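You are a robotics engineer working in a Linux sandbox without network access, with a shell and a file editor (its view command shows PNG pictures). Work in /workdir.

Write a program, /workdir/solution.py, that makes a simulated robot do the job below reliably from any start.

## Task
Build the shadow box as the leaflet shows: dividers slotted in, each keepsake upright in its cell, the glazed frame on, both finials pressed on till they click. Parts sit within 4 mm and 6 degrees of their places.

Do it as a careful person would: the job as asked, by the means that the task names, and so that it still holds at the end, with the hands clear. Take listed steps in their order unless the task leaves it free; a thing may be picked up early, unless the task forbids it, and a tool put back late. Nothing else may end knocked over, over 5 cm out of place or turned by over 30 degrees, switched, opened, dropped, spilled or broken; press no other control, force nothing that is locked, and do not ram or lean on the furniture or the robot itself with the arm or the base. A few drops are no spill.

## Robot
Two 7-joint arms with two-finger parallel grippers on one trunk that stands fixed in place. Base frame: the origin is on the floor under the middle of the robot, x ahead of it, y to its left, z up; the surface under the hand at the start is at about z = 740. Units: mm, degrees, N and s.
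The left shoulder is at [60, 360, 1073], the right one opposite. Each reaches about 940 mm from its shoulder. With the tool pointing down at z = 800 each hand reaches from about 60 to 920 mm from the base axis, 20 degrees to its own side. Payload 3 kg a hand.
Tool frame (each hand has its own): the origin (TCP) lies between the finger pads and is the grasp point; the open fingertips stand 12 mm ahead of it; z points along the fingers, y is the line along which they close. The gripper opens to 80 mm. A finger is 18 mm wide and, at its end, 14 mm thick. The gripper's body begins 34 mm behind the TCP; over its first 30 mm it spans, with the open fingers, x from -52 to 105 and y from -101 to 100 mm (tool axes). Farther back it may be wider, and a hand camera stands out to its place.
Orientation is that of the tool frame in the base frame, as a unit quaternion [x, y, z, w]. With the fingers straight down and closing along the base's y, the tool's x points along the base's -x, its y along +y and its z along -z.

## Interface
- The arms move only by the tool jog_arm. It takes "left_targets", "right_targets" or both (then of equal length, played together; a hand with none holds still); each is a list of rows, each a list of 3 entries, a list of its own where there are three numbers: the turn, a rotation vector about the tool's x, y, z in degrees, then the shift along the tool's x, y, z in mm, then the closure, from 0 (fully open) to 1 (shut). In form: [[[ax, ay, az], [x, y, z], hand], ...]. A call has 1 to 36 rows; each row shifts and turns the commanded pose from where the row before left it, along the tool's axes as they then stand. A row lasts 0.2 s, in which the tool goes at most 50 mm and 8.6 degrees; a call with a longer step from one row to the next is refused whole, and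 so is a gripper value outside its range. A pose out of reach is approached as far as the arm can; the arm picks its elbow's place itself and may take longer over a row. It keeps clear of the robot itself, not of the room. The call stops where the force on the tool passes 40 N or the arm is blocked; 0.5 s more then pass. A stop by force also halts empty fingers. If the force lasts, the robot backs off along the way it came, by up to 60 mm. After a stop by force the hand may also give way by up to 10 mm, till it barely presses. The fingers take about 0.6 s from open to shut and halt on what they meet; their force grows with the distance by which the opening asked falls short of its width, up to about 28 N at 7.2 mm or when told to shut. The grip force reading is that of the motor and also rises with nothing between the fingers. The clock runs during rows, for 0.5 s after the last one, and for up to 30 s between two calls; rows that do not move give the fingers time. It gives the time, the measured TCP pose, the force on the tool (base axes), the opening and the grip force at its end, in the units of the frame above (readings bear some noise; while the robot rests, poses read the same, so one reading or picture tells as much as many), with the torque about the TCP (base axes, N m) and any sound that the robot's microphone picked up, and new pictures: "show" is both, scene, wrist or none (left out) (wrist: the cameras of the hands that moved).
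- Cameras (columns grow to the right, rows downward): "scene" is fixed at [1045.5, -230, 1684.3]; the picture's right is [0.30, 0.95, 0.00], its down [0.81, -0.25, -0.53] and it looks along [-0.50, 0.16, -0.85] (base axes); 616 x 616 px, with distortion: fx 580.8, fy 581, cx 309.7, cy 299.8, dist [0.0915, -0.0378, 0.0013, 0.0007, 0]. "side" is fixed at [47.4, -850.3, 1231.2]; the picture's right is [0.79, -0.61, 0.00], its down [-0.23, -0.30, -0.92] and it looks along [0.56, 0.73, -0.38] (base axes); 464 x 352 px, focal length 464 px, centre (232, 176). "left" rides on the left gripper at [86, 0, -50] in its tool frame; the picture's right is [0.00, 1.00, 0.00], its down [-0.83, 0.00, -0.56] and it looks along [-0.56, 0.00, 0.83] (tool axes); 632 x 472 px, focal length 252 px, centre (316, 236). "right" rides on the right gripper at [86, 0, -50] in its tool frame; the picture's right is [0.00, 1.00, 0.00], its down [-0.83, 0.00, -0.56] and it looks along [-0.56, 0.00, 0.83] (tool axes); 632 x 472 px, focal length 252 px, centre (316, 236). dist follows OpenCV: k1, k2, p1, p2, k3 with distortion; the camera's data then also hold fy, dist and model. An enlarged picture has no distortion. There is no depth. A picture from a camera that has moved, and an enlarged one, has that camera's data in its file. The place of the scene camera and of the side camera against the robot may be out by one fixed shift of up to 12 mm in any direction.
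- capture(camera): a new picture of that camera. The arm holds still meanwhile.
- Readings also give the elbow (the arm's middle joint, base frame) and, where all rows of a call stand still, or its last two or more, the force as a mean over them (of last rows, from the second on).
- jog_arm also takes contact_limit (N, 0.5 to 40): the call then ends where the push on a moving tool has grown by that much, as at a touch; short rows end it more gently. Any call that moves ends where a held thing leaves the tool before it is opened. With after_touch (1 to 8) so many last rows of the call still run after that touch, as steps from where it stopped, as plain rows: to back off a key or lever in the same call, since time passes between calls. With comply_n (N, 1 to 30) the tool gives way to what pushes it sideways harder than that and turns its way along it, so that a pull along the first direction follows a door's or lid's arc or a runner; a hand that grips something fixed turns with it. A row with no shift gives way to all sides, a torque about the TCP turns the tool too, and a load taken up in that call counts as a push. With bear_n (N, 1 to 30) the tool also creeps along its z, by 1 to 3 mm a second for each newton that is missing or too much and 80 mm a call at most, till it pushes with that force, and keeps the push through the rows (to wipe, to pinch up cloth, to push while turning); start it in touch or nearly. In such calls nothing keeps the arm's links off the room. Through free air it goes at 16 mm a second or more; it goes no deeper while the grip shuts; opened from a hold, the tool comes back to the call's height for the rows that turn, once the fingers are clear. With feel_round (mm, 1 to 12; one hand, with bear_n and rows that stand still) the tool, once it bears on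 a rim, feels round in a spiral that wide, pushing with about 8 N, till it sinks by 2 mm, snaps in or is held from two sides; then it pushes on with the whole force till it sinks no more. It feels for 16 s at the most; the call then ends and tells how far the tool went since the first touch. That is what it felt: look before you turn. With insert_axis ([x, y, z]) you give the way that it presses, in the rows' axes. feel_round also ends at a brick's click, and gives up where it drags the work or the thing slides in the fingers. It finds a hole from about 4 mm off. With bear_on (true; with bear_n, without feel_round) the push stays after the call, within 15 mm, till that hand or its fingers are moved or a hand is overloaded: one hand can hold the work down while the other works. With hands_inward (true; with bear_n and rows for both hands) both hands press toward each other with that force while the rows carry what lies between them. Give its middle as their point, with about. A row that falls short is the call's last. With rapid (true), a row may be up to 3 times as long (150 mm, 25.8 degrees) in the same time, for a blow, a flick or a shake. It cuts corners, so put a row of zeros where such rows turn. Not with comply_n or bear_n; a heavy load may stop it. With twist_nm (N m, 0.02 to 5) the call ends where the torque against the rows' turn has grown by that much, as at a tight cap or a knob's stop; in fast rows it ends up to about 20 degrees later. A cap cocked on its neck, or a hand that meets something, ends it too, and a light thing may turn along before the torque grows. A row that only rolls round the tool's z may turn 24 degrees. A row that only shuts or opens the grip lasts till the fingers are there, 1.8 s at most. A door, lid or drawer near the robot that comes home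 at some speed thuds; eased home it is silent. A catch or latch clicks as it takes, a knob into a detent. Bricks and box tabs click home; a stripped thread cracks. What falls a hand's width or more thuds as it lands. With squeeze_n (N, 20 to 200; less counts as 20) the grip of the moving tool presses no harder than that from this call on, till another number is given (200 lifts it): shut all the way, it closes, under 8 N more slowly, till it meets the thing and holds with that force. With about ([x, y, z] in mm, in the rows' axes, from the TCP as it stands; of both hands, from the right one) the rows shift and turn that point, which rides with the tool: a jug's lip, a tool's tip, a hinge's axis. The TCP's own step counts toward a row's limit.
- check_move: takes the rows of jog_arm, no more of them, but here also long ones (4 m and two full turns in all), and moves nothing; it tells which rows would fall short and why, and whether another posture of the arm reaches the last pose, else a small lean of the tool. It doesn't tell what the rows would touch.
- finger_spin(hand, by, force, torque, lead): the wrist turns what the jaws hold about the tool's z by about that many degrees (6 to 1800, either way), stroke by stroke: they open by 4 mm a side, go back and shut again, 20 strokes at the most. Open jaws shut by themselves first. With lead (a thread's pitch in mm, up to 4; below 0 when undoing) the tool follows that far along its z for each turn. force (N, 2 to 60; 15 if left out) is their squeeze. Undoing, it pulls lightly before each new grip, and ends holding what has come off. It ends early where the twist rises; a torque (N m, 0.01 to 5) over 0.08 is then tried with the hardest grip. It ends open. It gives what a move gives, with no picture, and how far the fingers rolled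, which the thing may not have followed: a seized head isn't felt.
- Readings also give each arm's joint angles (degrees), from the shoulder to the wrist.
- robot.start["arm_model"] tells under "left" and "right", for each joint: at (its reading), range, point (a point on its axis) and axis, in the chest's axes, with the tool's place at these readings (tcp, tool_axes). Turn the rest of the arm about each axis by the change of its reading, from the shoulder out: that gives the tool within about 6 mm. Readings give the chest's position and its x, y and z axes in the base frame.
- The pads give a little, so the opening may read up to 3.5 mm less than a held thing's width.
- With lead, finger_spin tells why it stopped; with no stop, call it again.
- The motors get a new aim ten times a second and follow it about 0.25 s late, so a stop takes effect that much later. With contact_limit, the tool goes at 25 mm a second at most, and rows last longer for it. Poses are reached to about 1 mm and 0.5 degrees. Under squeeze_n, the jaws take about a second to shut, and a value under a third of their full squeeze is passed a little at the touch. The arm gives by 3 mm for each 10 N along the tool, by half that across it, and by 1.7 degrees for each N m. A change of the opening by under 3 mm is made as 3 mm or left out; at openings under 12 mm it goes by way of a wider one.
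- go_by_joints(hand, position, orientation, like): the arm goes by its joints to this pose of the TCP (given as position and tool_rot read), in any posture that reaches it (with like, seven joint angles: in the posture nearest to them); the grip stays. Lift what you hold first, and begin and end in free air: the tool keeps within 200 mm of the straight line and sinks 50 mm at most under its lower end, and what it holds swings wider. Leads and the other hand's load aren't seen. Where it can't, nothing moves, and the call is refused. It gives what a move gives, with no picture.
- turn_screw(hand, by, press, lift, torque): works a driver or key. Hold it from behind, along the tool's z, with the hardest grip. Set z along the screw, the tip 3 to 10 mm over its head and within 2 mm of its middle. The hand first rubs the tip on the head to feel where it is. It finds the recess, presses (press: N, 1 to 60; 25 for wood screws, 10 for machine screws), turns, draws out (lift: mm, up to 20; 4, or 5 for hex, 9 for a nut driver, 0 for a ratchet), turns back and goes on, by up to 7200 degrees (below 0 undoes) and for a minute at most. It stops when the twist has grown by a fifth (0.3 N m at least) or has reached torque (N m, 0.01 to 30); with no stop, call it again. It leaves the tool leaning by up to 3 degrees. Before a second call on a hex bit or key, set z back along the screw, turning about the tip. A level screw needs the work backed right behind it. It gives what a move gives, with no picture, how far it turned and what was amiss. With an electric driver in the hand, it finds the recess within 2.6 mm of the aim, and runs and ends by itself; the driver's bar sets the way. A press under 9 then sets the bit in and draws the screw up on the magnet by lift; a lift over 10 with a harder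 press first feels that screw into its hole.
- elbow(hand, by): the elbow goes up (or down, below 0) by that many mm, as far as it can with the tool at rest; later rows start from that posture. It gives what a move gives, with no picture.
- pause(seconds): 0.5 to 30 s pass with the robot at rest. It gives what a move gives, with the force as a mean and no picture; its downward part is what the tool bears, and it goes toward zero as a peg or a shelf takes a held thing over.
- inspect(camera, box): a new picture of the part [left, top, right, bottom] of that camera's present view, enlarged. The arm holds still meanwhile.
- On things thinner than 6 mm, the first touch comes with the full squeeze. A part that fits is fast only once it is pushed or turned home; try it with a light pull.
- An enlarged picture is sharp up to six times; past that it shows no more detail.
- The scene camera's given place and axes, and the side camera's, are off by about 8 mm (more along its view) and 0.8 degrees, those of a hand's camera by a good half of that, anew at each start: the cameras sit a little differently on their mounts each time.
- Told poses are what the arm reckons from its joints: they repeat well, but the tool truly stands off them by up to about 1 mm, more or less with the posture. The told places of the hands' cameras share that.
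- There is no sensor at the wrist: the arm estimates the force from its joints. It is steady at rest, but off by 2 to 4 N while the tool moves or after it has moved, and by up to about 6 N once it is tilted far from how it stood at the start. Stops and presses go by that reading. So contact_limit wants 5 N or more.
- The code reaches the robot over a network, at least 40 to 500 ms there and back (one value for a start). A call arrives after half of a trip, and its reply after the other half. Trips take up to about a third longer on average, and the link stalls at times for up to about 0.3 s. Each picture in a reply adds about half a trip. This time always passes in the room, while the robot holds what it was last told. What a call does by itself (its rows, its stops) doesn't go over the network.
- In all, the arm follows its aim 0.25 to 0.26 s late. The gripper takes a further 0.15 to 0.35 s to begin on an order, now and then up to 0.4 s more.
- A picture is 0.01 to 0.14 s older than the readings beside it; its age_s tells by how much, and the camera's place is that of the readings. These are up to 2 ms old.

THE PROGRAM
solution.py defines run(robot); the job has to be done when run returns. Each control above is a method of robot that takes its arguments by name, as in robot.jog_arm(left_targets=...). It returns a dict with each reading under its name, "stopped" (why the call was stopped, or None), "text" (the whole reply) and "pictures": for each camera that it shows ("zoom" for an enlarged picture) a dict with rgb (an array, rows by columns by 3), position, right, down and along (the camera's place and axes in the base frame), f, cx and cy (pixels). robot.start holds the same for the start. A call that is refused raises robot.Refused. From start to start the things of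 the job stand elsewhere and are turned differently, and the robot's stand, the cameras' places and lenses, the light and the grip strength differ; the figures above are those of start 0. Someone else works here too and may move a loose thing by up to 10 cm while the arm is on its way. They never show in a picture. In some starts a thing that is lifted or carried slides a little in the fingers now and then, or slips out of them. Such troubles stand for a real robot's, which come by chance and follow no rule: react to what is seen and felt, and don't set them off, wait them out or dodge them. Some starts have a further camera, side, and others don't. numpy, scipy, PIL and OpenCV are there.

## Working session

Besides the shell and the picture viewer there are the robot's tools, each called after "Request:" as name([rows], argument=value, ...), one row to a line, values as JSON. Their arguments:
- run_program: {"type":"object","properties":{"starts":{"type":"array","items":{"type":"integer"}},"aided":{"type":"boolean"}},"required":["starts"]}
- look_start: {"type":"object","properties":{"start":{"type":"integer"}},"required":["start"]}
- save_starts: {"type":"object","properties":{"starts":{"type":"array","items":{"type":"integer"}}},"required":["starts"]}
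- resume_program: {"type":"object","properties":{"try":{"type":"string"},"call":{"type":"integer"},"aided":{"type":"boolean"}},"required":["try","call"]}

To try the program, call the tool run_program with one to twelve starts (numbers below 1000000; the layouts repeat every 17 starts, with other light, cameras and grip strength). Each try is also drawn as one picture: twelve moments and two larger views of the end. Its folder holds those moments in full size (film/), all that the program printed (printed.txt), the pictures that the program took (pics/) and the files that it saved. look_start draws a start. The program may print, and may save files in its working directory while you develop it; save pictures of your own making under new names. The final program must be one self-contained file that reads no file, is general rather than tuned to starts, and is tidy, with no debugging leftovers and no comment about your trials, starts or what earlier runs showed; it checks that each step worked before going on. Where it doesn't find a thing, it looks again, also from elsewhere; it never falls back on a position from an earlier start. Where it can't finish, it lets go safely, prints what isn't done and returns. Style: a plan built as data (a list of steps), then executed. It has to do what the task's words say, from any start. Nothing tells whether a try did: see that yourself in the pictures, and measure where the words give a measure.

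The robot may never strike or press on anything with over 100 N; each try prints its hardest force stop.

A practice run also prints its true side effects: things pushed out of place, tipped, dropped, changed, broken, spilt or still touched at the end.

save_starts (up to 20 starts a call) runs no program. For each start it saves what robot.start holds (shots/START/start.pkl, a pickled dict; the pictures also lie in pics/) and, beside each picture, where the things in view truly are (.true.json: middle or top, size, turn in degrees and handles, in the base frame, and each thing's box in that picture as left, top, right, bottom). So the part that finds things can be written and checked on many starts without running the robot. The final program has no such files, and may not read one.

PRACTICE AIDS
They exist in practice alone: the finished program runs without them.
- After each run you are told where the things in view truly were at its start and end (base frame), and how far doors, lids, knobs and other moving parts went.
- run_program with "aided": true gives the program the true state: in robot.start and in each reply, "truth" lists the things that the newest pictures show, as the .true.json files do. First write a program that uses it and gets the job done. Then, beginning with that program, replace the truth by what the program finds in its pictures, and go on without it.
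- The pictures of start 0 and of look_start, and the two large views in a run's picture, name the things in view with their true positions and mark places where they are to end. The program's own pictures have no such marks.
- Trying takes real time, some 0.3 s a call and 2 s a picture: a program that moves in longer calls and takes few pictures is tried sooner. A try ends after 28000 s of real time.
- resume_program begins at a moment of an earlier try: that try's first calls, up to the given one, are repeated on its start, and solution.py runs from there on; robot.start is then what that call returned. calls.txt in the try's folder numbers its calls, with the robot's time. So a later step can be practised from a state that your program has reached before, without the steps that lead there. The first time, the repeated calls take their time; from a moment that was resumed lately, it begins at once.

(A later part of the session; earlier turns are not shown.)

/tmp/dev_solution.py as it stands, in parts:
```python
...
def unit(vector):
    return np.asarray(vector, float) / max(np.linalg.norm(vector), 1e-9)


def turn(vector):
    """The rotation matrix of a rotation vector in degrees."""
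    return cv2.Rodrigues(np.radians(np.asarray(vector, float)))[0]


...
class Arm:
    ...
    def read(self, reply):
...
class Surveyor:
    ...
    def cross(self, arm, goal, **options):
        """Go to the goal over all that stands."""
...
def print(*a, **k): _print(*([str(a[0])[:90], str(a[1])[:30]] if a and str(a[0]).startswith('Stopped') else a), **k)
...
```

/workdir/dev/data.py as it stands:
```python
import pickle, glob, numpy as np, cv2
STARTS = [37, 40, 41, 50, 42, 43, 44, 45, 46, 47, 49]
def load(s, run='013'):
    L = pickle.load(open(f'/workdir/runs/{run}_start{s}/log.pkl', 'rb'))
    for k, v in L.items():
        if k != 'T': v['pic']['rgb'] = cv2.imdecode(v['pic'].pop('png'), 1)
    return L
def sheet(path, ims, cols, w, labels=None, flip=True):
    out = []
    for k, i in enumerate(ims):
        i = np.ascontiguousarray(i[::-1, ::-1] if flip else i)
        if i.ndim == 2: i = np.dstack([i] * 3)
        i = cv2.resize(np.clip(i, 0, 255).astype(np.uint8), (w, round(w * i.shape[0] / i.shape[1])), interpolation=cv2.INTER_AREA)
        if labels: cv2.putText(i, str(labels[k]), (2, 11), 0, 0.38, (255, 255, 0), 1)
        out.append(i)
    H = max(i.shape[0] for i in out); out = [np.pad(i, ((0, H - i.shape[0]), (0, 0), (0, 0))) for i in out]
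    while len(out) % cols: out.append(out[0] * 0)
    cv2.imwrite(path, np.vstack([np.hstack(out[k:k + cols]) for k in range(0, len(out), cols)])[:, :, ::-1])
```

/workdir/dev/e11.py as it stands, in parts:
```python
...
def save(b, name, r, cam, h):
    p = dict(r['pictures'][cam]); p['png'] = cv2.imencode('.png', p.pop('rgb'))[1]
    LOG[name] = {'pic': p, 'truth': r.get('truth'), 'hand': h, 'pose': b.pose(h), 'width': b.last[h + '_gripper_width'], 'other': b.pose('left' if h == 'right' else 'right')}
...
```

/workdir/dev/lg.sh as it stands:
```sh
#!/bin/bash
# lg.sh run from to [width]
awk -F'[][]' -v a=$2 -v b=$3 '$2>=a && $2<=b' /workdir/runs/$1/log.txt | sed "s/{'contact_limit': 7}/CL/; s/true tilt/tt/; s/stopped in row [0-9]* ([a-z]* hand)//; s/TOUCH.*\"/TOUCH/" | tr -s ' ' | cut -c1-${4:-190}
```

View /workdir/view/a.png

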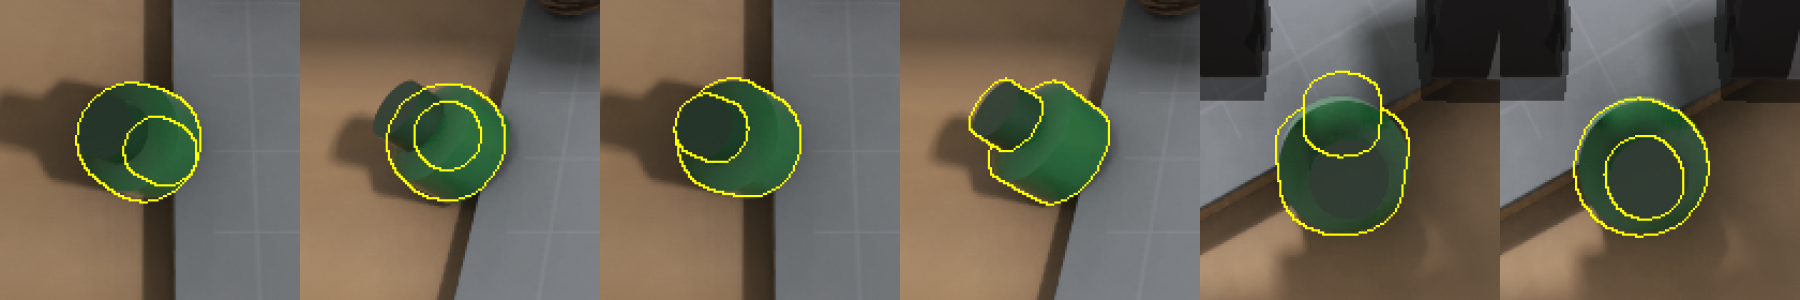

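```bash
cd /workdir; dev/lg.sh 043_start183 696 745 | grep -v -E 'edges|align' | cut -c1-230 | head -24; cat > /tmp/s10.py <<'E'
exec(open('dev/r.py').read())
import os
rows=[]
for name in sorted(os.listdir('runs')):
    if name[:3] not in ('025','035','042','043'): continue
    L=pickle.load(open(f'runs/{name}/log.pkl','rb'))
    for j in L.get('joints',[]):
        for k,s in ((2,1),(3,-1)):
            p,q,e,a=j[k]; *ax,c=q; Rm=turn(unit(ax)*2*math.degrees(math.atan2(np.linalg.norm(ax),c)))
            rows.append((int(name[:3]),int(name[-3:]),j[0],s,*p,*Rm[:,2],*a,*e))
np.save('/tmp/joints.npy',np.array(rows))
E
python /tmp/s10.py; cat > /tmp/s11.py <<'E'
import numpy as np
np.set_printoptions(suppress=True,precision=1,linewidth=200)
D=np.load('/tmp/joints.npy'); s=D[:,3]; p=D[:,4:7]; f=D[:,7:10]; J=D[:,10:17]
U=lambda v:v/np.linalg.norm(v,axis=1,keepdims=True); dot=lambda a,b:(a*b).sum(1)
fl=p-207*f-np.c_[60+0*s,360*s,1073+0*s]; w=fl-88*U(fl-f*dot(fl,f)[:,None]); d=np.linalg.norm(w,axis=1)
out=U(w*(1,1,0)); dip=-np.arcsin(w[:,2]/d)+np.arccos(np.clip((392.7**2+d**2-326.6**2)/(2*392.7*d),-1,1))+np.radians(12.1)
below=-(out*np.sin(dip)[:,None]+np.array([0,0,1])*np.cos(dip)[:,None]); side=np.cross([0,0,1],out)
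b=np.degrees(np.arcsin(dot(f,below))); sd=np.degrees(np.arcsin(dot(f,side))); tw=np.degrees(np.arctan2(dot(f,side),dot(f,below)))
ok=np.abs(J[:,4])<5; print('bend err',np.percentile((b-J[:,5])[ok&(J[:,5]<80)],[5,50,95]))
bad=(np.abs(J[:,4])>75)|(np.abs(J[:,0])>75)|(np.abs(J[:,2])>90)
last={}
for i in range(len(D)):
    key=tuple(D[i,[0,1,3]]); 
    if bad[i] and not last.get(key): print(D[i,:4].astype(int),p[i],'bend',round(b[i]),'side',round(sd[i]*s[i]),'twist',round(tw[i]*s[i]),J[i])
    last[key]=bad[i]
for lo in range(-30,50,5):
    m=(b>=lo)&(b<lo+5); print(lo,m.sum(),round(bad[m].mean(),2) if m.any() else '')
E
python /tmp/s11.py
```

```text
[697] round finial [691, 693, 695, 697] shift [-1.7 -0. 0.1] tilt 5 like [2.3 2.2 2.4 2.4] 
[697] settle 4 [ 476.9 -186.1 740. ] yaw 0.0 tilt 0.0 up ratio 0.979
[697] examined finial [ 476.9 -186.4 740.3] yaw 0.0 tilt 0.0 
[697] misplacement [223. 54.2]
[703] transfer right cost 19.6 open 29 drop 0 grip [-4.8 0. 16.8] pick [ 472.1 -186.4 757.1] [ 0. -32. 0. 0.] put [ 680. -105.6 811.3] [ -0.4 -32. 0. -0.8]
[709] shift_of finial [-1.4 -0.2]
[710] jog right CL [471.5, -186.8, 756.8] F [0.4, 2.2, 1.9] w 29.4 []
[712] picked w 13.2 short [-0.5 0. -0.1]
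[713] elbow {'hand': 'right', 'by': 250} [3.0, -47.9, 1152.0] [140.9, -116.9, 1274.9] ['right hand out of reach, approached as far as the arm can: row 1']
[718] jog right CL [679.4, -105.0, 812.6] F [2.0, 1.9, 2.9] w 13.2 [": TOUCH]
[721] check right hand would fall short: row 2, 3 (row 2: joint 6 at its end (1 is at the shoulder); short by 189.0 mm and 37.0 degrees; another posture of the arm reaches 
[722] check right hand would fall short: row 2, 3, 4 (row 2: joint 5, 6 at its end (1 is at the shoulder); short by 82.0 mm and 24.0 degrees; another posture of the arm rea
[723] check right hand would fall short: row 2, 3, 4 (row 2: joint 6 at its end (1 is at the shoulder); short by 75.0 mm and 26.0 degrees; another posture of the arm reache
[724] jog right {} [658.8, -169.0, 867.1] F [2.9, 0.6, 0.3] w 17.4 ['right hand out of reach, approached as far as the arm can: row 3 (row 3: joint 5, 6 at its end (1 is at the shoulder); sh
[730] examined glazed frame [686.5 -2.4 782. ] yaw -91.1 tilt 0.0 
[731] check left hand would fall short: row 4 (row 4: the arm would meet the other arm; short by 34.0 mm and 4.0 degrees; no clear posture reaches the last pose from here; 
[732] check left hand would fall short: row 4 (row 4: the arm would meet the other arm; short by 34.0 mm and 4.0 degrees; no clear posture reaches the last pose from here; 
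[735] check right hand would fall short: row 2, 3, 4 (row 2: joint 5, 6 at its end (1 is at the shoulder); short by 293.0 mm and 0.0 degrees; another posture of the arm rea
[736] check right hand would fall short: row 2, 3, 4 (row 2: joint 5, 6 at its end (1 is at the shoulder); short by 293.0 mm and 0.0 degrees; another posture of the arm rea
[737] check right hand would fall short: row 2, 3 (row 2: joint 5, 6 at its end (1 is at the shoulder); short by 254.0 mm and 13.0 degrees; another posture of the arm reach
[738] check left hand would fall short: row 3 (row 3: the arm would meet the other arm; short by 21.0 mm and 1.0 degrees; another posture of the arm reaches the last pose)
[739] check right hand would fall short: row 2 (row 2: joint 5, 6 at its end (1 is at the shoulder); short by 51.0 mm and 12.0 degrees; another posture of the arm reaches t
[740] check left hand would fall short: row 3 (row 3: the arm would meet the other arm; short by 220.0 mm and 6.0 degrees; no clear posture reaches the last pose from here)
[741] check right hand would fall short: row 2 (row 2: joint 5, 6 at its end (1 is at the shoulder); short by 164.0 mm and 6.0 degrees; another posture of the arm reaches t
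bend err [-0.6 -0.   0.1]
[ 25 136 574   1] [412.3  45.4 787.1] bend -10 side 17 twist 120 [ 90.8  32.1 -44.2 149.1 -16.1  -8.4  70.3]
[ 25 136 674  -1] [ 414.1 -126.5  775.9] bend -9 side 9 twist 134 [ 17.   21.6   7.6 144.6 -89.4   9.  112.2]
[ 25 137 283   1] [465.1 316.8 860.9] bend 23 side 0 twist 0 [ 96.8  30.2 -82.2 150.9  54.1  37.7 -31.9]
[ 25 137 291   1] [494.9 304.6 842.8] bend 22 side 0 twist 1 [ 82.   27.2 -67.6 145.6  49.4  33.5 -63.8]
[ 25 137 324   1] [516.2 144.2 855.8] bend 29 side 0 twist 0 [ 94.3  37.5 -66.4 132.8  53.7  44.  -11. ]
[ 25 137 337   1] [477.6 159.6 777.9] bend 15 side 0 twist -1 [ 88.3  41.3 -54.  136.9  67.   35.5 -20.1]
[ 25 137 366   1] [438.8   4.8 861.4] bend 31 side 0 twist 0 [109.5  37.2 -64.9 130.   50.7  45.    8.9]
[ 25 137 378   1] [439.9 -70.  793.5] bend 28 side 0 twist -1 [100.4  48.9 -52.  116.7  57.6  45.   12.2]
[ 25 137 407   1] [389.  102.1 858.3] bend 23 side 0 twist 0 [124.2  27.1 -78.4 149.5  50.3  35.3   2.9]
[ 25 137 419   1] [389.2  27.2 790.2] bend 17 side 0 twist -1 [108.   39.1 -55.  137.   63.4  35.5   2. ]
[ 25 137 444   1] [586.6   7.3 864.7] bend 42 side 0 twist 0 [ 83.6  49.1 -57.1 105.   50.6  55.7   4.1]
[ 25 137 448   1] [ 587.8 -142.8  865.1] bend 53 side 0 twist 0 [ 78.9  60.2 -51.7  78.2  49.   64.9  21. ]
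[ 25 137 557   1] [402.  115.8 793.2] bend 14 side 0 twist -1 [ 88.4  24.2 -43.8 147.4  49.5  22.2  -0.2]
[ 25 137 581   1] [527.2   7.2 865.3] bend 37 side 0 twist 0 [ 84.4  35.1 -48.9 117.4  38.   44.8  12.1]
[ 25 137 585   1] [ 528.2 -142.5  865.5] bend 48 side 0 twist 0 [ 82.7  48.7 -44.   92.2  39.   55.6  25.5]
[ 25 137 640  -1] [ 368.3 -136.1  776.3] bend -22 side 14 twist 146 [120.8  47.9 -54.6 149.9 114.8  17.  -36. ]
[ 25 137 664  -1] [528.9 138.4 860.4] bend 47 side 0 twist 0 [ 91.3  58.  -57.8  91.4  53.9  62.5  18.9]
[ 25 137 677  -1] [511.1  33.6 930. ] bend 60 side 10 twist 12 [ 93.7  38.9 -57.4 105.3  23.   64.4 -61.6]
[ 25 137 688  -1] [494.9  -2.8 826.7] bend 30 side 0 twist 0 [ 85.4  36.  -45.  121.9  41.6  38.4 -77.5]
[ 25 137 703  -1] [453.1  92.6 857.1] bend 37 side 0 twist -1 [104.   47.  -59.5 112.9  53.   52.8  16.1]
[ 25 137 715  -1] [453.7  18.2 784.6] bend 24 side 0 twist 0 [ 99.2  48.4 -53.1 121.9  61.3  43.    4.3]
[ 25 137 735  -1] [584.2 -29.9 904. ] bend 44 side 0 twist 0 [ 87.   44.7 -62.2 108.7  47.8  57.2   3.1]
[ 25 137 739  -1] [ 585.4 -179.6  903.7] bend 39 side 0 twist 0 [ 84.4  37.8 -68.3 122.9  46.8  51.8 -12.3]
[ 25 137 763  -1] [402.5 -52.5 784.8] bend 16 side 0 twist 0 [103.   37.6 -52.6 138.2  62.3  33.3  -1. ]
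[ 25 137 787  -1] [585.5 175.7 903.1] bend 61 side 0 twist 0 [ 75.9  59.  -48.9  69.9  43.6  69.6  26.6]
[ 25 137 791  -1] [585.8  26.  903.8] bend 47 side 0 twist 0 [ 83.7  45.8 -56.4 100.9  44.2  58.4  10.2]
[ 25 138 463   1] [361.9   8.7 779.7] bend -9 side 21 twist 113 [ 97.6  33.1 -48.7 143.7 -60.   -3.2 118.1]
[ 25 138 554   1] [361.2 139.7 786.9] bend -21 side 15 twist 145 [105.9  44.9 -69.2 159.4 -58.  -28.8 108.3]
[ 25 141 481   1] [ 264.9 -149.6  779.6] bend 9 side 30 twist 73 [101.7  34.8 -30.1 127.3 -43.7  19.5 118.3]
[  25  141 1927   -1] [166.1  30.6 846.8] bend 21 side 0 twist 1 [-19.1 -27.4 103.2 151.5  53.3  33.5 -42.3]
[  25  141 1938   -1] [ 578.9 -449.7  948.3] bend 63 side 2 twist 2 [-128.8  -27.9  115.   117.6   23.5   67.2  -26.8]
[  25  141 2776   -1] [165.   30.5 845.9] bend 20 side 0 twist 1 [-18.  -30.1 102.7 151.2  56.9  35.3 -44.5]
[ 25 142 248  -1] [317.2  46.3 827.2] bend -9 side 51 twist 101 [ 55.5  19.9  14.5 140.4 -96.2  54.2 -25.6]
[ 25 143 295   1] [372.8 294.8 779.6] bend -21 side 3 twist 172 [ -27.6   16.8   24.3  155.4 -123.     6.8  117.5]
[ 25 143 337   1] [360.9  59.8 787.2] bend -6 side 13 twist 116 [ 88.7  24.1 -40.5 155.3 -18.9  -5.4  70.9]
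[ 25 144 334   1] [411.2  28.6 786.5] bend -13 side 21 twist 121 [ 98.5  37.4 -50.3 147.3 -23.5 -10.1  82.8]
[ 25 144 686  -1] [ 413.4 -113.6  775.2] bend -6 side 9 twist 125 [ 34.1  21.8  -7.3 145.  -77.4   4.2 104. ]
[ 25 147 332  -1] [ 370.5 -267.9  834.1] bend -15 side 37 twist 113 [132.4  57.4 -58.5 165.1  95.   11.4  19.8]
[ 25 149 336   1] [ 462.  -133.6  785.5] bend 7 side 23 twist 71 [ 83.7  43.5 -31.5 116.5 -15.3  11.1  76.8]
[ 25 149 423  -1] [ 464.8 -225.6  779.6] bend -25 side 8 twist 161 [   3.3   21.9    7.8  140.7 -128.2    9.   101.1]
[ 25 150 345   1] [262.1  45.  787.4] bend -10 side 22 twist 114 [124.1  29.6 -42.1 160.9  41.4  -7.2  45. ]
[ 25 150 362   1] [523.7  77.  930. ] bend 59 side -7 twist -8 [ 75.8  24.4 -49.9 115.8  27.8  65.   10.6]
[ 25 150 367   1] [548.2 142.7 866.7] bend 33 side 0 twist 0 [ 75.4  26.4 -50.2 129.   33.5  38.3   0.5]
[ 25 150 371   1] [547.7  -7.4 866.4] bend 39 side 0 twist 0 [ 79.1  36.4 -44.6 112.3  35.4  45.8  14.2]
[ 25 150 470   1] [571.4  69.  860.3] bend 37 side 0 twist 0 [ 79.2  38.1 -51.5 116.4  41.9  46.1   2.6]
[ 25 150 483   1] [489.5  68.3 831.7] bend 27 side 0 twist 0 [ 94.7  37.7 -57.7 129.6  52.1  40.8  35.1]
[ 25 150 561   1] [472.9 -76.8 930. ] bend 67 side -2 twist -3 [ 83.5  34.5 -44.3 100.   26.   72.1  -6.3]
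[ 25 150 573   1] [429.8   3.4 832.1] bend 27 side 0 twist 0 [ 86.   25.  -39.1 133.1  31.2  30.8 -14. ]
[ 25 150 610   1] [398.1 166.2 851.6] bend 21 side 0 twist -1 [ 75.9   1.2 -45.6 158.1   3.1  21.1  27.7]
[ 25 150 617   1] [429.4  69.6 828.4] bend 22 side 0 twist 0 [106.4  34.5 -62.1 138.7  55.5  37.3   0. ]
[ 35 155 431   1] [364.9   8.5 779.1] bend -7 side 19 twist 112 [ 90.2  30.2 -42.7 142.8 -61.9  -1.2 116. ]
[ 35 155 519   1] [363.4 138.7 787.6] bend -18 side 13 twist 143 [102.2  41.1 -68.  157.6 -63.6 -26.  110. ]
[ 35 158 453   1] [ 264.8 -151.9  779.8] bend 10 side 29 twist 71 [ 97.3  33.8 -25.9 126.5 -45.2  21.1 118.6]
[ 35 158 778  -1] [266.6  29.  774.3] bend -2 side 22 twist 95 [106.6  28.4 -42.5 146.9 -49.2   4.3 118.1]
[ 35 158 794  -1] [489.9  57.6 847.1] bend 10 side 18 twist 61 [ 75.6  28.8 -30.6 127.  -20.1  12.7  69.5]
[ 35 159 253  -1] [238.6 220.6 784. ] bend 15 side 30 twist 63 [ 87.5  36.9 -11.5 114.6 -49.7  30.2 118.6]
[ 35 159 274  -1] [323.3 123.6 866.8] bend 34 side 0 twist -1 [ 75.9  19.2 -14.2 127.4   8.8  33.9  55. ]
[ 35 159 471  -1] [ 262.7 -115.5  779.7] bend -24 side 24 twist 135 [146.1  49.3 -50.5 156.8 119.7   9.6 -15.8]
[ 35 159 492  -1] [315.2 -32.4 857.2] bend 23 side 0 twist 0 [ 75.8   3.4 -23.1 153.6   3.8  23.2   9.4]
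[ 35 159 505  -1] [325.4 -54.8 856.7] bend 23 side 0 twist 0 [ 75.1   2.  -25.7 155.6   2.5  22.5   7.2]
[ 35 159 517  -1] [ 353.4 -114.5  784.9] bend -54 side 17 twist 160 [  83.2   18.4  -34.4  154.3 -145.3   30.2  -11.2]
[ 35 159 545  -1] [ 356.5 -112.5  787.7] bend -37 side 24 twist 146 [139.   65.6 -55.9 149.2 135.1  16.  -55.5]
[ 35 159 573  -1] [ 356.7 -109.7  785.7] bend -29 side 30 twist 134 [127.5  64.1 -70.1 160.8 -42.3 -28.3 105.8]
[ 35 159 601  -1] [ 355.8 -112.3  785.9] bend -38 side 23 twist 148 [138.8  65.3 -56.1 149.4 136.3  17.  -57.7]
[ 35 159 628  -1] [ 355.9 -112.5  787.7] bend -37 side 25 twist 145 [138.6  65.3 -55.5 148.8 136.3  14.9 -56.1]
[ 35 159 656  -1] [ 356.9 -110.   784.4] bend -30 side 28 twist 136 [124.5  58.9 -67.1 162.3 -33.1 -27.6  93. ]
[ 35 159 841   1] [ 317.8 -115.   853.2] bend 31 side 0 twist 0 [ 78.7  20.  -16.5 129.3  10.4  31.7  54.5]
[ 35 159 849   1] [317.6 -37.6 778.9] bend 16 side 0 twist 0 [ 75.7  24.1 -15.1 140.2  20.7  17.3  42.1]
[  35  159 1037   -1] [483.8 128.6 903.4] bend 47 side 0 twist 0 [ 75.7  31.9 -29.6 104.2  20.   49.2  36.6]
[ 35 160 302   1] [371.8 292.6 781.3] bend -22 side 3 twist 172 [ -33.    16.9   29.9  156.2 -123.4    8.5  117.8]
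[ 35 160 349   1] [365.2  56.9 773.3] bend -8 side 13 twist 120 [ 75.1  25.7 -35.  146.8 -66.4  -2.4 110.9]
[ 35 161 335   1] [411.7  29.7 785. ] bend -12 side 21 twist 120 [ 97.2  37.5 -51.7 145.7 -36.4  -9.7  92.9]
[ 35 161 807  -1] [ 385.4 -205.3  822.2] bend 5 side 11 twist 65 [ 83.4   7.2 -59.1 164.  -33.4   7.5  92.8]
[ 35 166 338   1] [ 462.3 -135.2  787.2] bend 8 side 22 twist 69 [ 81.2  42.5 -29.3 116.  -19.   12.1  78.9]
[ 35 169 246   1] [503.2 158.9 784.3] bend -39 side 16 twist 156 [112.   72.3 -60.1 136.6 138.1  23.5 -54. ]
[ 35 169 496   1] [570.4 280.1 831.6] bend -11 side 30 twist 111 [ 84.9  52.2 -54.1 137.3  73.7   2.1  10.2]
[ 42 170 204   1] [513.1  74.7 966.5] bend -11 side 27 twist 113 [ 19.5   1.   12.2 140.  -93.8  21.9  27.5]
[ 42 170 609   1] [412.4  45.8 785.8] bend -12 side 19 twist 123 [ 93.5  33.9 -44.2 149.9  -6.6 -10.5  64.2]
[ 42 170 767  -1] [495.3 -57.  875.9] bend -57 side 5 twist 174 [ -57.    83.2   74.8  148.1 -160.7   63.2  118.8]
[ 42 170 918   1] [442.6  67.8 854.2] bend 27 side 0 twist 0 [ 79.2  15.6 -39.3 140.6  20.4  28.6  62.7]
[  42  170 1423   -1] [527.6 108.3 831.1] bend 37 side 12 twist 19 [ 75.1  42.3 -30.6 102.6  12.8  38.8  76.5]
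[  42  170 1547    1] [461.   30.  830.6] bend 11 side 7 twist 33 [ 75.9  22.6 -31.6 139.4  16.1  12.3  26.5]
[ 42 171 203  -1] [ 516.1  -73.8 1032.2] bend -37 side 28 twist 142 [  30.7   29.2   14.9  143.  -147.7  132.8   74.7]
[ 42 171 212   1] [488.   54.1 991.1] bend -5 side 30 twist 99 [  6.8  -4.2  29.3 142.3 -82.7  23.5  20.9]
[ 42 171 270  -1] [ 515.7  -74.4 1032.1] bend -37 side 28 twist 142 [  31.5   29.2   14.4  142.9 -146.6  132.7   75.1]
[ 42 171 278   1] [487.3  56.7 992.8] bend -3 side 29 twist 97 [  6.8  -4.9  28.9 142.8 -80.4  22.9  18.7]
[ 42 171 336  -1] [ 516.8  -73.1 1033.8] bend -38 side 28 twist 142 [  32.3   28.4   13.6  143.1 -146.5  131.4   75.3]
[ 42 171 344   1] [487.3  56.7 992.6] bend -4 side 29 twist 98 [  6.5  -4.8  29.1 142.8 -81.6  22.6  19.2]
[ 42 171 399  -1] [ 516.5  -73.2 1032.6] bend -37 side 28 twist 142 [  33.6   28.8   12.4  142.8 -145.9  131.8   75.6]
[ 42 171 407   1] [487.   56.4 992.2] bend -5 side 29 twist 99 [  6.3  -4.8  29.3 142.8 -82.3  22.5  20.5]
[ 42 171 465  -1] [ 514.2  -73.8 1032.2] bend -37 side 28 twist 142 [  35.6   28.7   10.9  142.9 -144.5  131.7   76.3]
[ 42 171 473   1] [487.1  57.2 992.3] bend -4 side 29 twist 99 [  5.8  -4.9  29.8 142.9 -81.9  22.6  19.6]
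[ 42 171 531  -1] [ 515.2  -74.4 1032.4] bend -37 side 28 twist 142 [  36.2   28.7   10.2  142.7 -144.3  131.6   77.1]
[ 42 171 537   1] [486.6  55.9 992.8] bend -4 side 29 twist 98 [  6.2  -4.9  29.6 142.8 -81.5  22.7  19.6]
[ 42 171 591  -1] [ 515.3  -73.6 1032.7] bend -37 side 28 twist 142 [  37.4   28.4    9.1  142.8 -143.7  130.8   77. ]
[ 42 171 599   1] [487.7  55.3 993.1] bend -5 side 30 twist 99 [  5.7  -4.8  30.2 142.6 -82.5  22.8  20.9]
[ 42 171 651  -1] [ 515.8  -73.2 1033.4] bend -37 side 28 twist 142 [  37.5   28.4    9.1  142.7 -143.6  130.8   77.2]
[ 42 171 659   1] [488.3  55.5 991.7] bend -4 side 29 twist 99 [  4.8  -4.6  30.9 142.5 -82.   22.7  20. ]
[ 42 171 716  -1] [ 514.4  -73.9 1033.1] bend -37 side 28 twist 142 [  36.9   28.2    9.9  142.9 -143.6  130.9   76.9]
[ 42 171 724   1] [487.9  56.2 991. ] bend -4 side 29 twist 99 [  1.1  -4.7  34.4 142.6 -81.5  22.2  19.9]
[ 42 171 779  -1] [ 515.3  -74.  1032.3] bend -37 side 28 twist 142 [  37.8   28.5    8.8  142.7 -143.4  131.    77.7]
[ 42 171 787   1] [487.3  56.5 991.4] bend -4 side 29 twist 98 [ -1.4  -5.1  36.8 142.8 -80.7  21.9  19.5]
[ 42 171 844  -1] [ 515.7  -74.  1032.5] bend -37 side 28 twist 142 [  38.8   28.4    7.9  142.7 -142.9  130.5   77.9]
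[ 42 171 852   1] [487.3  56.4 992.7] bend -5 side 30 twist 99 [ -2.9  -5.4  38.5 142.8 -81.8  21.9  20.2]
[ 42 171 910  -1] [ 514.5  -73.3 1032.7] bend -37 side 28 twist 142 [  39.9   28.5    7.1  142.5 -142.   130.5   78. ]
[ 42 171 918   1] [487.1  57.1 991.7] bend -5 side 30 twist 100 [ 28.1  -4.2   7.8 142.8 -83.8  24.1  20.8]
[ 42 171 969  -1] [ 516.4  -73.7 1032.2] bend -37 side 28 twist 142 [  42.2   28.2    4.9  142.3 -141.   129.3   78.9]
[ 42 171 977   1] [488.5  56.5 991.7] bend -4 side 29 twist 99 [ 26.7  -4.    8.9 142.6 -82.6  23.5  19.7]
[  42  171 1033   -1] [ 515.2  -73.1 1033. ] bend -37 side 28 twist 142 [  43.8   28.1    3.5  142.4 -140.5  129.1   79.8]
[  42  171 1041    1] [487.4  56.  991.7] bend -4 side 30 twist 99 [ 26.   -4.1  10.2 142.6 -83.2  24.6  20.6]
[  42  171 1093   -1] [ 516.4  -75.2 1032.5] bend -37 side 28 twist 143 [  44.1   28.1    2.9  142.5 -140.5  128.9   80.2]
[  42  171 1100    1] [487.1  57.1 991.4] bend -4 side 29 twist 99 [ 25.   -4.1  10.9 142.7 -82.8  24.1  20.4]
[  42  171 1151    1] [518.8 260.3 882.3] bend -68 side 0 twist 180 [ 108.4   55.4  -77.4  154.7  163.5   45.1 -133.4]
[  42  171 1384    1] [499.9 179.5 832.4] bend -45 side 17 twist 158 [  32.    14.2   -7.6  143.9 -141.6   27.9  -16.4]
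[  42  171 1807   -1] [439.8 -38.7 829.1] bend -31 side 38 twist 130 [127.4  74.5 -72.2 149.8 -29.4 -22.3 -63.2]
[  42  171 1887   -1] [ 519.1 -153.3  834.2] bend -29 side 0 twist -180 [  56.1   22.7  -25.   130.8  147.6    6.  -111.1]
[  42  171 1935   -1] [520.   -7.6 960.4] bend -20 side -69 twist -110 [  16.3   21.1    2.9  130.8  106.6   80.4 -153.5]
[  42  171 1982   -1] [518.5  -8.9 958.5] bend -20 side -69 twist -110 [  14.6   21.2    4.5  130.9  106.1   80.1 -153.9]
[  42  171 2059   -1] [520.8  -8.3 959.7] bend -21 side -68 twist -111 [  55.7   26.1  -38.   131.8  115.7   93.6 -148.8]
[  42  171 2113   -1] [520.7  -8.6 961.7] bend -20 side -69 twist -111 [  48.6   23.9  -30.7  131.6  113.5   90.7 -150. ]
[  42  171 2131   -1] [ 446.6 -159.1  797.4] bend 16 side 2 twist 9 [  76.9   23.6  -41.2  145.9   38.6   21.1 -105.2]
[  42  171 2169   -1] [520.9  -8.8 959.7] bend -20 side -69 twist -110 [  32.7   21.6  -14.2  131.   109.5   85.1 -151.8]
[  42  171 2218   -1] [520.   -8.4 961. ] bend -20 side -69 twist -110 [  48.    23.6  -29.9  131.6  113.    89.9 -150.3]
[  42  171 2249    1] [467.3 281.4 958.7] bend 41 side 0 twist 0 [-129.3   16.5  139.   151.   -15.9   42.6   22.7]
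[  42  171 2342    1] [521.4   7.3 959. ] bend -20 side -69 twist -110 [  29.1   21.6  -10.4  130.7  108.9   84.  -152. ]
[  42  171 2346   -1] [ 518.8 -101.4  960.7] bend -8 side -82 twist -98 [ 24.5  19.2 -17.9 135.3  99.3  91.6 -63.4]
[  42  171 2767   -1] [ 369.4 -135.7  777. ] bend -18 side 13 twist 145 [ 99.3  43.  -65.1 155.6 -62.8 -26.8 109.9]
[  42  171 3001   -1] [428.4  35.7 830.9] bend 26 side 12 twist 26 [ 85.4  27.  -34.7 129.9   6.1  27.2  83. ]
[ 42 172 255   1] [514.9  74.  963.8] bend -11 side 27 twist 113 [ 12.7   1.8  19.2 139.5 -94.3  22.5  27.8]
[ 42 172 445   1] [418.9 147.  860.7] bend -65 side 0 twist 180 [133.3  55.  -76.6 160.1 159.3  40.8 -74.1]
[ 42 172 602  -1] [437.8 -59.6 828.7] bend -35 side 37 twist 134 [  55.8   17.2   -8.5  144.4 -120.4   43.2  -17.2]
[ 42 172 670  -1] [363.1   9.8 778.2] bend -6 side 21 twist 107 [ 99.2  34.  -46.  144.5 -36.6  -3.   98. ]
[ 42 172 763   1] [361.4 138.2 787.2] bend -20 side 15 twist 143 [104.7  42.4 -68.3 159.3 -57.9 -26.7 107.2]
[ 42 172 783   1] [421.5  82.1 857.2] bend 25 side 0 twist 0 [ 79.7  10.8 -39.7 146.   15.6  26.   66.2]
[ 42 172 792   1] [361.7 139.2 786.7] bend -20 side 14 twist 145 [ 90.7  26.1 -45.3 166.   -5.2 -19.3  56.2]
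[ 42 172 943  -1] [ 484.  -134.5  844.5] bend -43 side 0 twist 180 [114.5  51.3 -70.7 146.  141.2  34.3 -69.4]
[  42  172 1182   -1] [527.1  59.1 831.2] bend 33 side 12 twist 21 [ 86.2  44.  -44.1 110.2  28.   37.9  63.8]
[  42  172 1401    1] [310.7  35.3 823.1] bend 17 side 12 twist 36 [ 89.1  11.  -34.4 153.4 -18.4  18.2 108.2]
[  42  172 1622    1] [508.4  88.6 830.9] bend 20 side 11 twist 29 [ 78.7  27.4 -42.2 134.9  17.5  22.1  59.9]
[ 42 173 136  -1] [486.8 -57.2 993.6] bend -5 side 30 twist 99 [ -8.8  -6.3  44.  143.1 -81.   20.8  19.7]
[ 42 173 385   1] [567.   74.4 853.9] bend -39 side 0 twist -180 [ 97.   47.9 -61.  128.1 142.8  27.9 -75.9]
[ 42 173 606   1] [517.3 136.7 880.5] bend -65 side 0 twist 180 [123.   78.9 -73.6 149.2 163.8  48.7 -61.8]
[  42  173 1283    1] [536.3 175.3 868. ] bend -57 side 0 twist -180 [111.1  62.9 -73.4 145.8 156.5  42.3 -78. ]
[  42  173 1329    1] [525.7 137.5 882.1] bend 33 side 0 twist 0 [ 76.5  19.3 -49.6 133.5  25.4  36.1  47.7]
[  42  173 2006    1] [498.9  -4.7 831.4] bend 27 side 11 twist 24 [ 83.6  33.4 -40.4 124.1  19.3  29.3  66.5]
[  42  173 2245    1] [499.3  -1.9 830.7] bend 27 side 12 twist 24 [ 81.5  32.4 -38.6 124.6  16.3  28.4  68.1]
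[ 42 175 192  -1] [ 516.4  -74.6 1032.2] bend -37 side 27 twist 143 [  43.2   28.2    3.7  142.5 -141.1  129.3   79.5]
[ 42 175 201   1] [487.5  56.1 992.5] bend -5 side 30 twist 99 [-13.6  -6.4  48.9 142.8 -81.   20.6  20.2]
[ 42 175 260  -1] [ 515.6  -74.6 1032.7] bend -37 side 28 twist 142 [  45.9   28.1    1.7  142.2 -138.9  128.5   80.6]
[ 42 175 269   1] [487.4  56.8 992.9] bend -5 side 29 twist 100 [ 31.7  -4.3   4.2 142.7 -84.1  24.3  20.6]
[ 42 175 327  -1] [ 516.   -73.  1032.8] bend -38 side 28 twist 142 [  48.2   27.9   -0.5  142.3 -138.4  127.3   80.9]
[ 42 175 335   1] [487.1  56.5 992.7] bend -4 side 29 twist 99 [ 25.2  -4.3  10.7 142.7 -82.8  23.7  20.2]
[ 42 175 393  -1] [ 515.6  -72.2 1033.5] bend -37 side 28 twist 142 [  50.8   28.1   -2.9  142.  -137.3  127.    81.4]
[ 42 175 401   1] [487.8  56.5 992.3] bend -4 side 29 twist 99 [ 19.3  -4.3  16.5 142.7 -82.6  23.6  19.8]
[ 42 175 458  -1] [ 516.2  -75.8 1032.2] bend -37 side 28 twist 142 [  52.3   28.4   -4.3  141.9 -136.2  126.7   82.8]
[ 42 175 466   1] [485.7  56.7 992.4] bend -5 side 30 twist 99 [ 10.8  -4.9  25.2 143.  -82.8  23.2  20.9]
[ 42 175 525  -1] [ 515.8  -74.2 1032. ] bend -37 side 28 twist 143 [  54.5   28.4   -6.4  141.9 -135.6  125.9   83.1]
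[ 42 175 533   1] [486.4  56.  992.7] bend -5 side 30 twist 99 [ -0.3  -5.3  36.1 142.9 -82.   22.3  20.4]
[ 42 175 590  -1] [ 515.5  -74.7 1031.9] bend -37 side 28 twist 142 [  56.2   28.5   -7.8  141.8 -134.7  125.3   83.7]
[ 42 175 599   1] [487.6  54.5 992.3] bend -5 side 30 twist 100 [ 15.2  -4.2  21.  142.4 -83.4  23.9  21.2]
[  42  175 1029    1] [ 264.1 -151.4  779. ] bend 9 side 30 twist 72 [100.4  34.7 -28.7 126.8 -43.9  20.5 118.4]
[  42  175 1123    1] [320.  131.7 840.3] bend -53 side 0 twist 180 [148.3  38.4 -81.  165.2 147.2  29.1 -65.5]
[  42  175 1170   -1] [378.6 130.2 831.7] bend 5 side 32 twist 81 [ 87.1  29.5 -28.1 124.7 -57.8  21.7 116.9]
[  42  175 1253   -1] [369.8 114.9 870.2] bend -50 side 0 twist 180 [125.3  41.  -62.1 132.7 158.9  30.1 -68.3]
[  42  175 1300    1] [520.8   6.  961. ] bend -21 side -68 twist -111 [   3.9   21.8   16.   130.4  104.2   75.9 -153.8]
[  42  175 1306   -1] [ 520.9 -100.9  960.3] bend -8 side -82 twist -98 [ 35.7  21.2 -29.5 135.  101.6  95.3 -62.3]
[  42  175 1788   -1] [263.3  31.  771.6] bend -6 side 31 twist 101 [-50.  -41.6 126.4 150.7 -13.   -1.4  98.7]
[ 42 177 369   1] [360.5  56.8 787.6] bend -6 side 13 twist 113 [ 75.1  21.7 -34.3 149.1 -62.9   0.  106.5]
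[ 42 177 519   1] [389.1 -30.3 861.1] bend 31 side 0 twist -1 [ 76.1  16.1 -25.2 135.1  13.6  31.3  40. ]
[ 42 177 724  -1] [ 445.5 -235.   874.6] bend -72 side 0 twist 180 [125.6  56.3 -79.1 164.2 163.7  43.9 -88.3]
[  42  177 1236    1] [ 516.5 -127.6  831.3] bend 39 side 12 twist 18 [ 81.   45.6 -35.8 100.   19.2  41.7  74.5]
[  42  177 1414    1] [353.4  19.1 867.6] bend 45 side 7 twist 10 [ 80.7  11.6 -29.  137.7  -2.3  45.4 -26.8]
[  42  177 1420    1] [307.8  56.4 821.8] bend 3 side 9 twist 73 [119.6  17.6 -54.4 159.4  38.1   5.6  24.1]
[  42  177 1643    1] [297.3  -7.6 848.6] bend 24 side 0 twist -1 [ 80.6   8.  -22.1 149.2   8.   23.8  11.6]
[  42  177 1647    1] [312.8  26.9 823.9] bend 18 side 12 twist 34 [121.   21.5 -58.2 151.7  19.   19.7  81.3]
[  42  177 1880    1] [306.4  55.4 822.3] bend 3 side 9 twist 71 [109.   12.5 -51.8 161.6   2.5   3.4  50.8]
[ 42 178 182   1] [515.8  74.5 963.6] bend -11 side 26 twist 114 [ 16.3   1.8  15.1 139.5 -93.9  21.8  27.1]
[ 42 178 421   1] [595.5 137.4 856.6] bend -40 side 0 twist -180 [ 94.7  53.  -65.  129.8 143.7  31.6 -78.5]
[ 42 178 929   1] [414.4  29.1 784.8] bend -11 side 20 twist 120 [ 95.7  36.  -44.4 147.7  -4.7  -9.5  65.4]
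[ 42 178 978   1] [461.5 265.2 860.6] bend -66 side 0 twist -180 [117.6  57.6 -76.2 161.2 159.2  42.2 -88.5]
[  42  178 1104   -1] [ 490.9 -189.5  828.5] bend -57 side 15 twist 163 [  17.6   13.8    8.2  149.9 -146.5   42.4  -12.4]
[  42  178 1454    1] [520.4  12.9 962.6] bend -11 side -62 twist -103 [  19.1   13.8    3.8  131.2   97.4   61.9 -143.1]
[  42  178 1460   -1] [ 520.9 -105.1  960.9] bend -7 side -83 twist -97 [ -4.7  19.1  11.4 134.7  93.7  84.2 -63.7]
[  42  178 1691   -1] [ 415.  -335.9  774.6] bend -40 side 2 twist 177 [ -80.9   42.2   61.3  157.  -134.1   32.4   99.9]
[ 42 180 336   1] [472.1 167.9 842.8] bend -45 side 0 twist 180 [108.5  38.5 -69.  148.  145.8  27.6 -86.6]
[ 42 180 413   1] [ 312.8 -239.2  787.5] bend 23 side 20 twist 41 [ 84.   41.3 -15.5 107.5 -22.   27.6  92.3]
[ 42 180 683   1] [410.5 154.1 846.5] bend -55 side 0 twist -180 [131.2  52.  -75.9 159.3 148.8  38.3 -69.1]
[ 42 180 705   1] [391.5 161.6 788. ] bend -58 side 1 twist 178 [126.6  58.  -63.6 157.1 153.1  38.8 -92.8]
[ 42 180 776   1] [326.2 -30.  846.3] bend 25 side 0 twist 0 [ 80.8  13.1 -23.5 142.6  11.8  25.9  47.2]
[ 42 180 784   1] [318.4  45.8 776.2] bend -7 side 14 twist 116 [ 97.3  25.8 -41.1 157.2 -14.   -6.   74.6]
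[ 42 180 806   1] [297.8  96.7 854.5] bend 20 side 0 twist 0 [ 75.7  -4.9 -29.5 164.5  -6.7  19.8  92.6]
[  42  180 1308   -1] [472.   28.4 832.4] bend 17 side 8 twist 25 [ 79.3  28.4 -32.2 129.5  19.3  18.5  28.6]
[  42  180 1329    1] [430.8  97.8 829.7] bend 15 side 11 twist 37 [ 90.6  19.5 -48.5 148.2  10.6  16.3  68.9]
[  42  180 1472    1] [ 257.6 -282.6  824. ] bend 34 side 11 twist 19 [ 94.3  41.2 -21.4 102.    4.2  35.2  69.9]
[  42  180 1483    1] [257.8 -49.  822.8] bend 12 side 11 twist 43 [103.7  16.5 -35.8 149.3  -5.3  12.   69.7]
[  42  180 1551   -1] [261.7 -84.3 825.2] bend 13 side 12 twist 42 [-23.5 -45.5 102.8 159.7  69.4  36.   50.3]
[  42  180 1721    1] [ 255.6 -284.   825.3] bend 35 side 11 twist 19 [ 89.4  40.1 -16.  101.7  -1.9  35.5  73.8]
[ 43 182 238   1] [493.8 414.5 785.9] bend -22 side 22 twist 135 [  -4.5   19.4   -3.8  143.3 -112.2   19.3  -13.2]
[ 43 183 345   1] [ 461.3 -136.   787.7] bend 8 side 22 twist 69 [ 80.9  42.3 -29.  115.8 -20.3  12.7  80.3]
[ 43 183 430  -1] [ 463.2 -228.5  779.8] bend -26 side 8 twist 162 [   3.8   21.6    7.4  140.9 -130.4    9.3  103.5]
[ 43 183 704  -1] [ 463.1 -186.6  772.8] bend -35 side 13 twist 159 [114.6  68.6 -60.  144.3 131.1  29.6 -50.2]
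[ 43 184 339   1] [261.2  44.5 788. ] bend -9 side 21 twist 113 [123.7  29.  -41.9 160.7  42.4  -6.6  43.6]
[ 43 184 374   1] [362.7  -7.4 859.3] bend 27 side 0 twist 0 [ 75.2  11.4 -23.5 142.1   9.9  27.7  43.3]
[ 43 184 413   1] [285.1  15.4 857. ] bend 23 side 0 twist 0 [ 86.8   3.1 -29.2 154.1   3.3  23.4  54.8]
[ 43 184 426   1] [288.5 -56.2 785.6] bend 17 side 0 twist 1 [ 89.   24.6 -23.2 139.5  28.1  20.   41.3]
[ 43 184 444   1] [489.5   1.3 812.8] bend 28 side 0 twist 0 [ 75.5  32.6 -34.  123.1  33.3  33.4  53.3]
[ 43 186 251   1] [503.  159.9 784.9] bend -37 side 16 twist 155 [113.   73.5 -60.7 137.2 135.1  25.1 -50.3]
[ 43 186 482   1] [521.6 -72.4 961.5] bend -29 side -59 twist -120 [  20.    25.     8.8  124.   113.2   72.9 -153.5]
[ 43 186 488  -1] [ 520.  -180.1  960.2] bend 4 side -86 twist -86 [-15.8  18.8  12.4 135.5  84.9  88.3 -63.5]
[ 43 186 543   1] [519.8 -72.7 960.1] bend -29 side -59 twist -120 [  12.4   25.9   16.9  123.9  111.3   70.2 -154.2]
[ 43 186 547  -1] [ 520.6 -180.6  960.1] bend 4 side -86 twist -86 [ -2.3  18.3  -1.4 135.3  87.   91.8 -64. ]
[ 43 187 555   1] [411.7  44.2 786.5] bend -12 side 19 twist 122 [ 94.8  34.6 -48.  149.1 -20.7 -10.1  76.7]
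[ 43 187 645  -1] [ 414.  -127.7  774. ] bend -10 side 9 twist 138 [ 39.3  22.5 -14.4 144.  -89.7   1.5 116.2]
[ 43 188 611  -1] [ 370.3 -136.3  776.2] bend -18 side 12 twist 145 [116.   43.4 -52.9 149.6 109.   15.7 -35.6]
[ 43 189 524   1] [365.1   7.1 778.4] bend -10 side 22 twist 115 [ 99.6  35.1 -50.7 143.2 -60.4  -4.9 118.7]
[ 43 189 611   1] [362.3 137.1 786.1] bend -20 side 14 twist 145 [103.9  42.5 -67.7 159.1 -57.3 -27.2 106.1]
[ 43 192 433   1] [ 263.6 -154.   779.2] bend 10 side 28 twist 69 [110.6  38.3 -37.4 128.6 -22.3  15.5 101.8]
[ 43 192 762  -1] [262.2  28.1 772.8] bend -5 side 30 twist 101 [-48.2 -42.4 129.1 151.5   7.8  -1.5  81.4]
-30 87 0.77
-25 184 0.83
-20 100 0.79
-15 143 0.9
-10 214 0.77
-5 299 0.35
0 938 0.47
5 764 0.07
10 882 0.06
15 1335 0.04
20 2165 0.04
25 2314 0.03
30 2727 0.03
35 2466 0.02
40 26111 0.0
45 10114 0.04
```

```bash
cd /workdir; grep -E '^\[72[45]\]' runs/043_start183/log.txt | cut -c1-600; dev/lg.sh 043_start189 195 300 | grep -v -E 'edges|align|elbow|examined case|misplace' | cut -c1-210 | head -30;  dev/lg.sh 043_start181 355 420 | grep -v -E 'edges|align|elbow|examined case|misplace' | cut -c1-210 | head -30
```

```text
[724]       jog right {} [658.8, -169.0, 867.1] F [2.9, 0.6, 0.3] w 17.4 ['right hand out of reach, approached as far as the arm can: row 3 (row 3: joint 5, 6 at its end (1 is at the shoulder); short by 9.0 mm and 2.0 degrees)']
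[200] examined short divider [696.9 269.6 753. ] yaw 89.6 tilt 0.0 
[206] transfer left cost 8.4 open 18.5 drop 0 grip [16. 0. 25.] pick [697. 285.6 778. ] [ 0. -0. 0. -90.4] put [576.4 33.1 779. ] [ 0. 0. -0. -0.4]
[212] jog left CL [697.1, 286.1, 787.6] F [-1.7, 0.5, -0.5] w 18.2 [": TOUCH]
[212] SETBACK the fingers met something on their way to the short divider
[227] divider short divider [223, 225, 227] shift [ 0.2 -0.8 -0.3] [697.3 268.8 752.7] yaw 89.9 tilt 0.9 like [1.4 0.8 2.4] 
[227] examined short divider [697. 268.7 753. ] yaw 89.8 tilt 0.0 
[233] transfer left cost 8.4 open 18.5 drop 0 grip [16. 0. 25.] pick [697. 284.7 778. ] [ -0. -0. 0. -90.2] put [576.1 33.2 779. ] [ 0. -0. 0. -0.4]
[241] jog left CL [697.1, 284.9, 786.3] F [-0.8, 0.1, -2.2] w 18.6 [": TOUCH]
[241] SETBACK the fingers met something on their way to the short divider
[256] divider short divider [252, 254, 256] shift [ 0.1 0.3 -0.2] [697.3 269. 752.8] yaw 89.7 tilt 1.3 like [1.4 0.8 2.4] 
[256] examined short divider [696.9 268.8 753. ] yaw 89.8 tilt 0.0 
[262] transfer left cost 8.4 open 18.5 drop 0 grip [16. 0. 25.] pick [697. 284.8 778. ] [ 0. 0. -0. -90.2] put [576.4 33.4 779. ] [ 0. -0. 0. -0.4]
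[270] jog left CL [697.2, 285.2, 782.1] F [-0.4, 2.3, -0.6] w 18.4 [": TOUCH]
[270] SETBACK the fingers met something on their way to the short divider
[285] divider short divider [281, 283, 285] shift [ 0. 0.4 -0.2] [697.1 269.2 752.8] yaw 89.6 tilt 0.8 like [1.5 0.8 2.4] 
[285] examined short divider [697. 269. 753.] yaw 89.7 tilt 0.0 
[291] transfer left cost 8.4 open 18.5 drop 0 grip [16. 0. 25.] pick [697.1 285. 778. ] [ 0. -0. 0. -90.3] put [576.2 33. 779. ] [-0. -0. 0. -0.4]
[299] jog left CL [696.9, 284.8, 777.7] F [-2.3, 1.6, 0.1] w 18.6 []
[363] round cotton reel [359, 361, 363] shift [-1.1 -0.7 -0.9] tilt 1 like [2.6 2.9 2.7] 
[363] examined cotton reel [596.2 14.8 753.9] yaw 0.0 tilt 0.0 
[370] transfer right cost 17.0 open 31.8 drop 0 grip [ 0. 0. 30.] pick [596.2 14.8 783.9] [0. 0. 0. 0.] put [598.7 15.6 784. ] [ 0. 0. -0. 0.]
[376] shift_of cotton reel [-0. -0.1]
[377] jog right CL [596.4, 15.1, 792.2] F [-2.5, -1.0, 1.1] w 32.2 [": TOUCH]
[377] SETBACK the fingers met something on their way to the cotton reel
[391] round cotton reel [387, 389, 391] shift [-0.1 0.5 0.1] tilt 0 like [2.7 2.8 2.7] 
[391] settle 3 [596.2 15.3 754. ] yaw 0.0 tilt 0.0 up ratio 0.998
[391] examined cotton reel [596.2 15.3 754. ] yaw 0.0 tilt 0.0 
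[398] transfer right cost 12.3 open 31.8 drop 0 grip [ 0. 0. 30.] pick [596.2 15.3 784. ] [0. 0. 0. 0.] put [598.8 15.2 784. ] [ 0. 0. -0. -0.1]
[404] shift_of cotton reel [-0.3 -0.4]
[405] jog right CL [596.1, 15.3, 784.5] F [-0.8, -0.3, 0.9] w 31.7 []
[407] picked w 26.2 short [-0.1 0. 0.6]
[413] jog right CL [598.6, 16.3, 784.6] F [-1.2, -1.3, 4.2] w 26.0 []
```

```bash
cd /workdir; grep -E '^\s*7(2[0-9]|3[0-5])\b' runs/043_start183/calls.txt | tr '\n' ';'; cat > solution.py <<'E'
import numpy as np, cv2
def run(robot):
    def show(r): print(r['right_position'], r['right_joint angles'], [l[:260] for l in r['text'].split('\n') if not l.startswith(('left_','right_','chest','time_s'))], [k for k in r if ' ' in k and 'joint angles' not in k and 'chest' not in k])
    show(robot.jog_arm(right_targets=[[[0,0,0],[0,-30,-10],0]]*4))
    show(robot.jog_arm(right_targets=[[[0,0,0],[0,0,0],0]]*2))
    show(robot.jog_arm(right_targets=[[[0,0,0],[0,0,-20],0]]*3))
    show(robot.go_by_joints(hand='right', position=[600,-300,1000],orientation=[0,1,0,0],like=[0,5,0,120,0,55,0]))
E
```

```text
720 1386.7 s jog_arm;721 1387.2 s check_move;722 1387.6 s check_move;723 1388.0 s check_move;724 1389.9 s jog_arm;725 1391.8 s jog_arm;726 1392.2 s check_move;727 1396.0 s jog_arm;728 1396.4 s inspect;729 1400.1 s jog_arm;730 1400.4 s inspect;731 1401.3 s check_move;732 1401.7 s check_move;733 1405.0 s jog_arm;734 1407.0 s jog_arm;735 1407.5 s check_move;
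```

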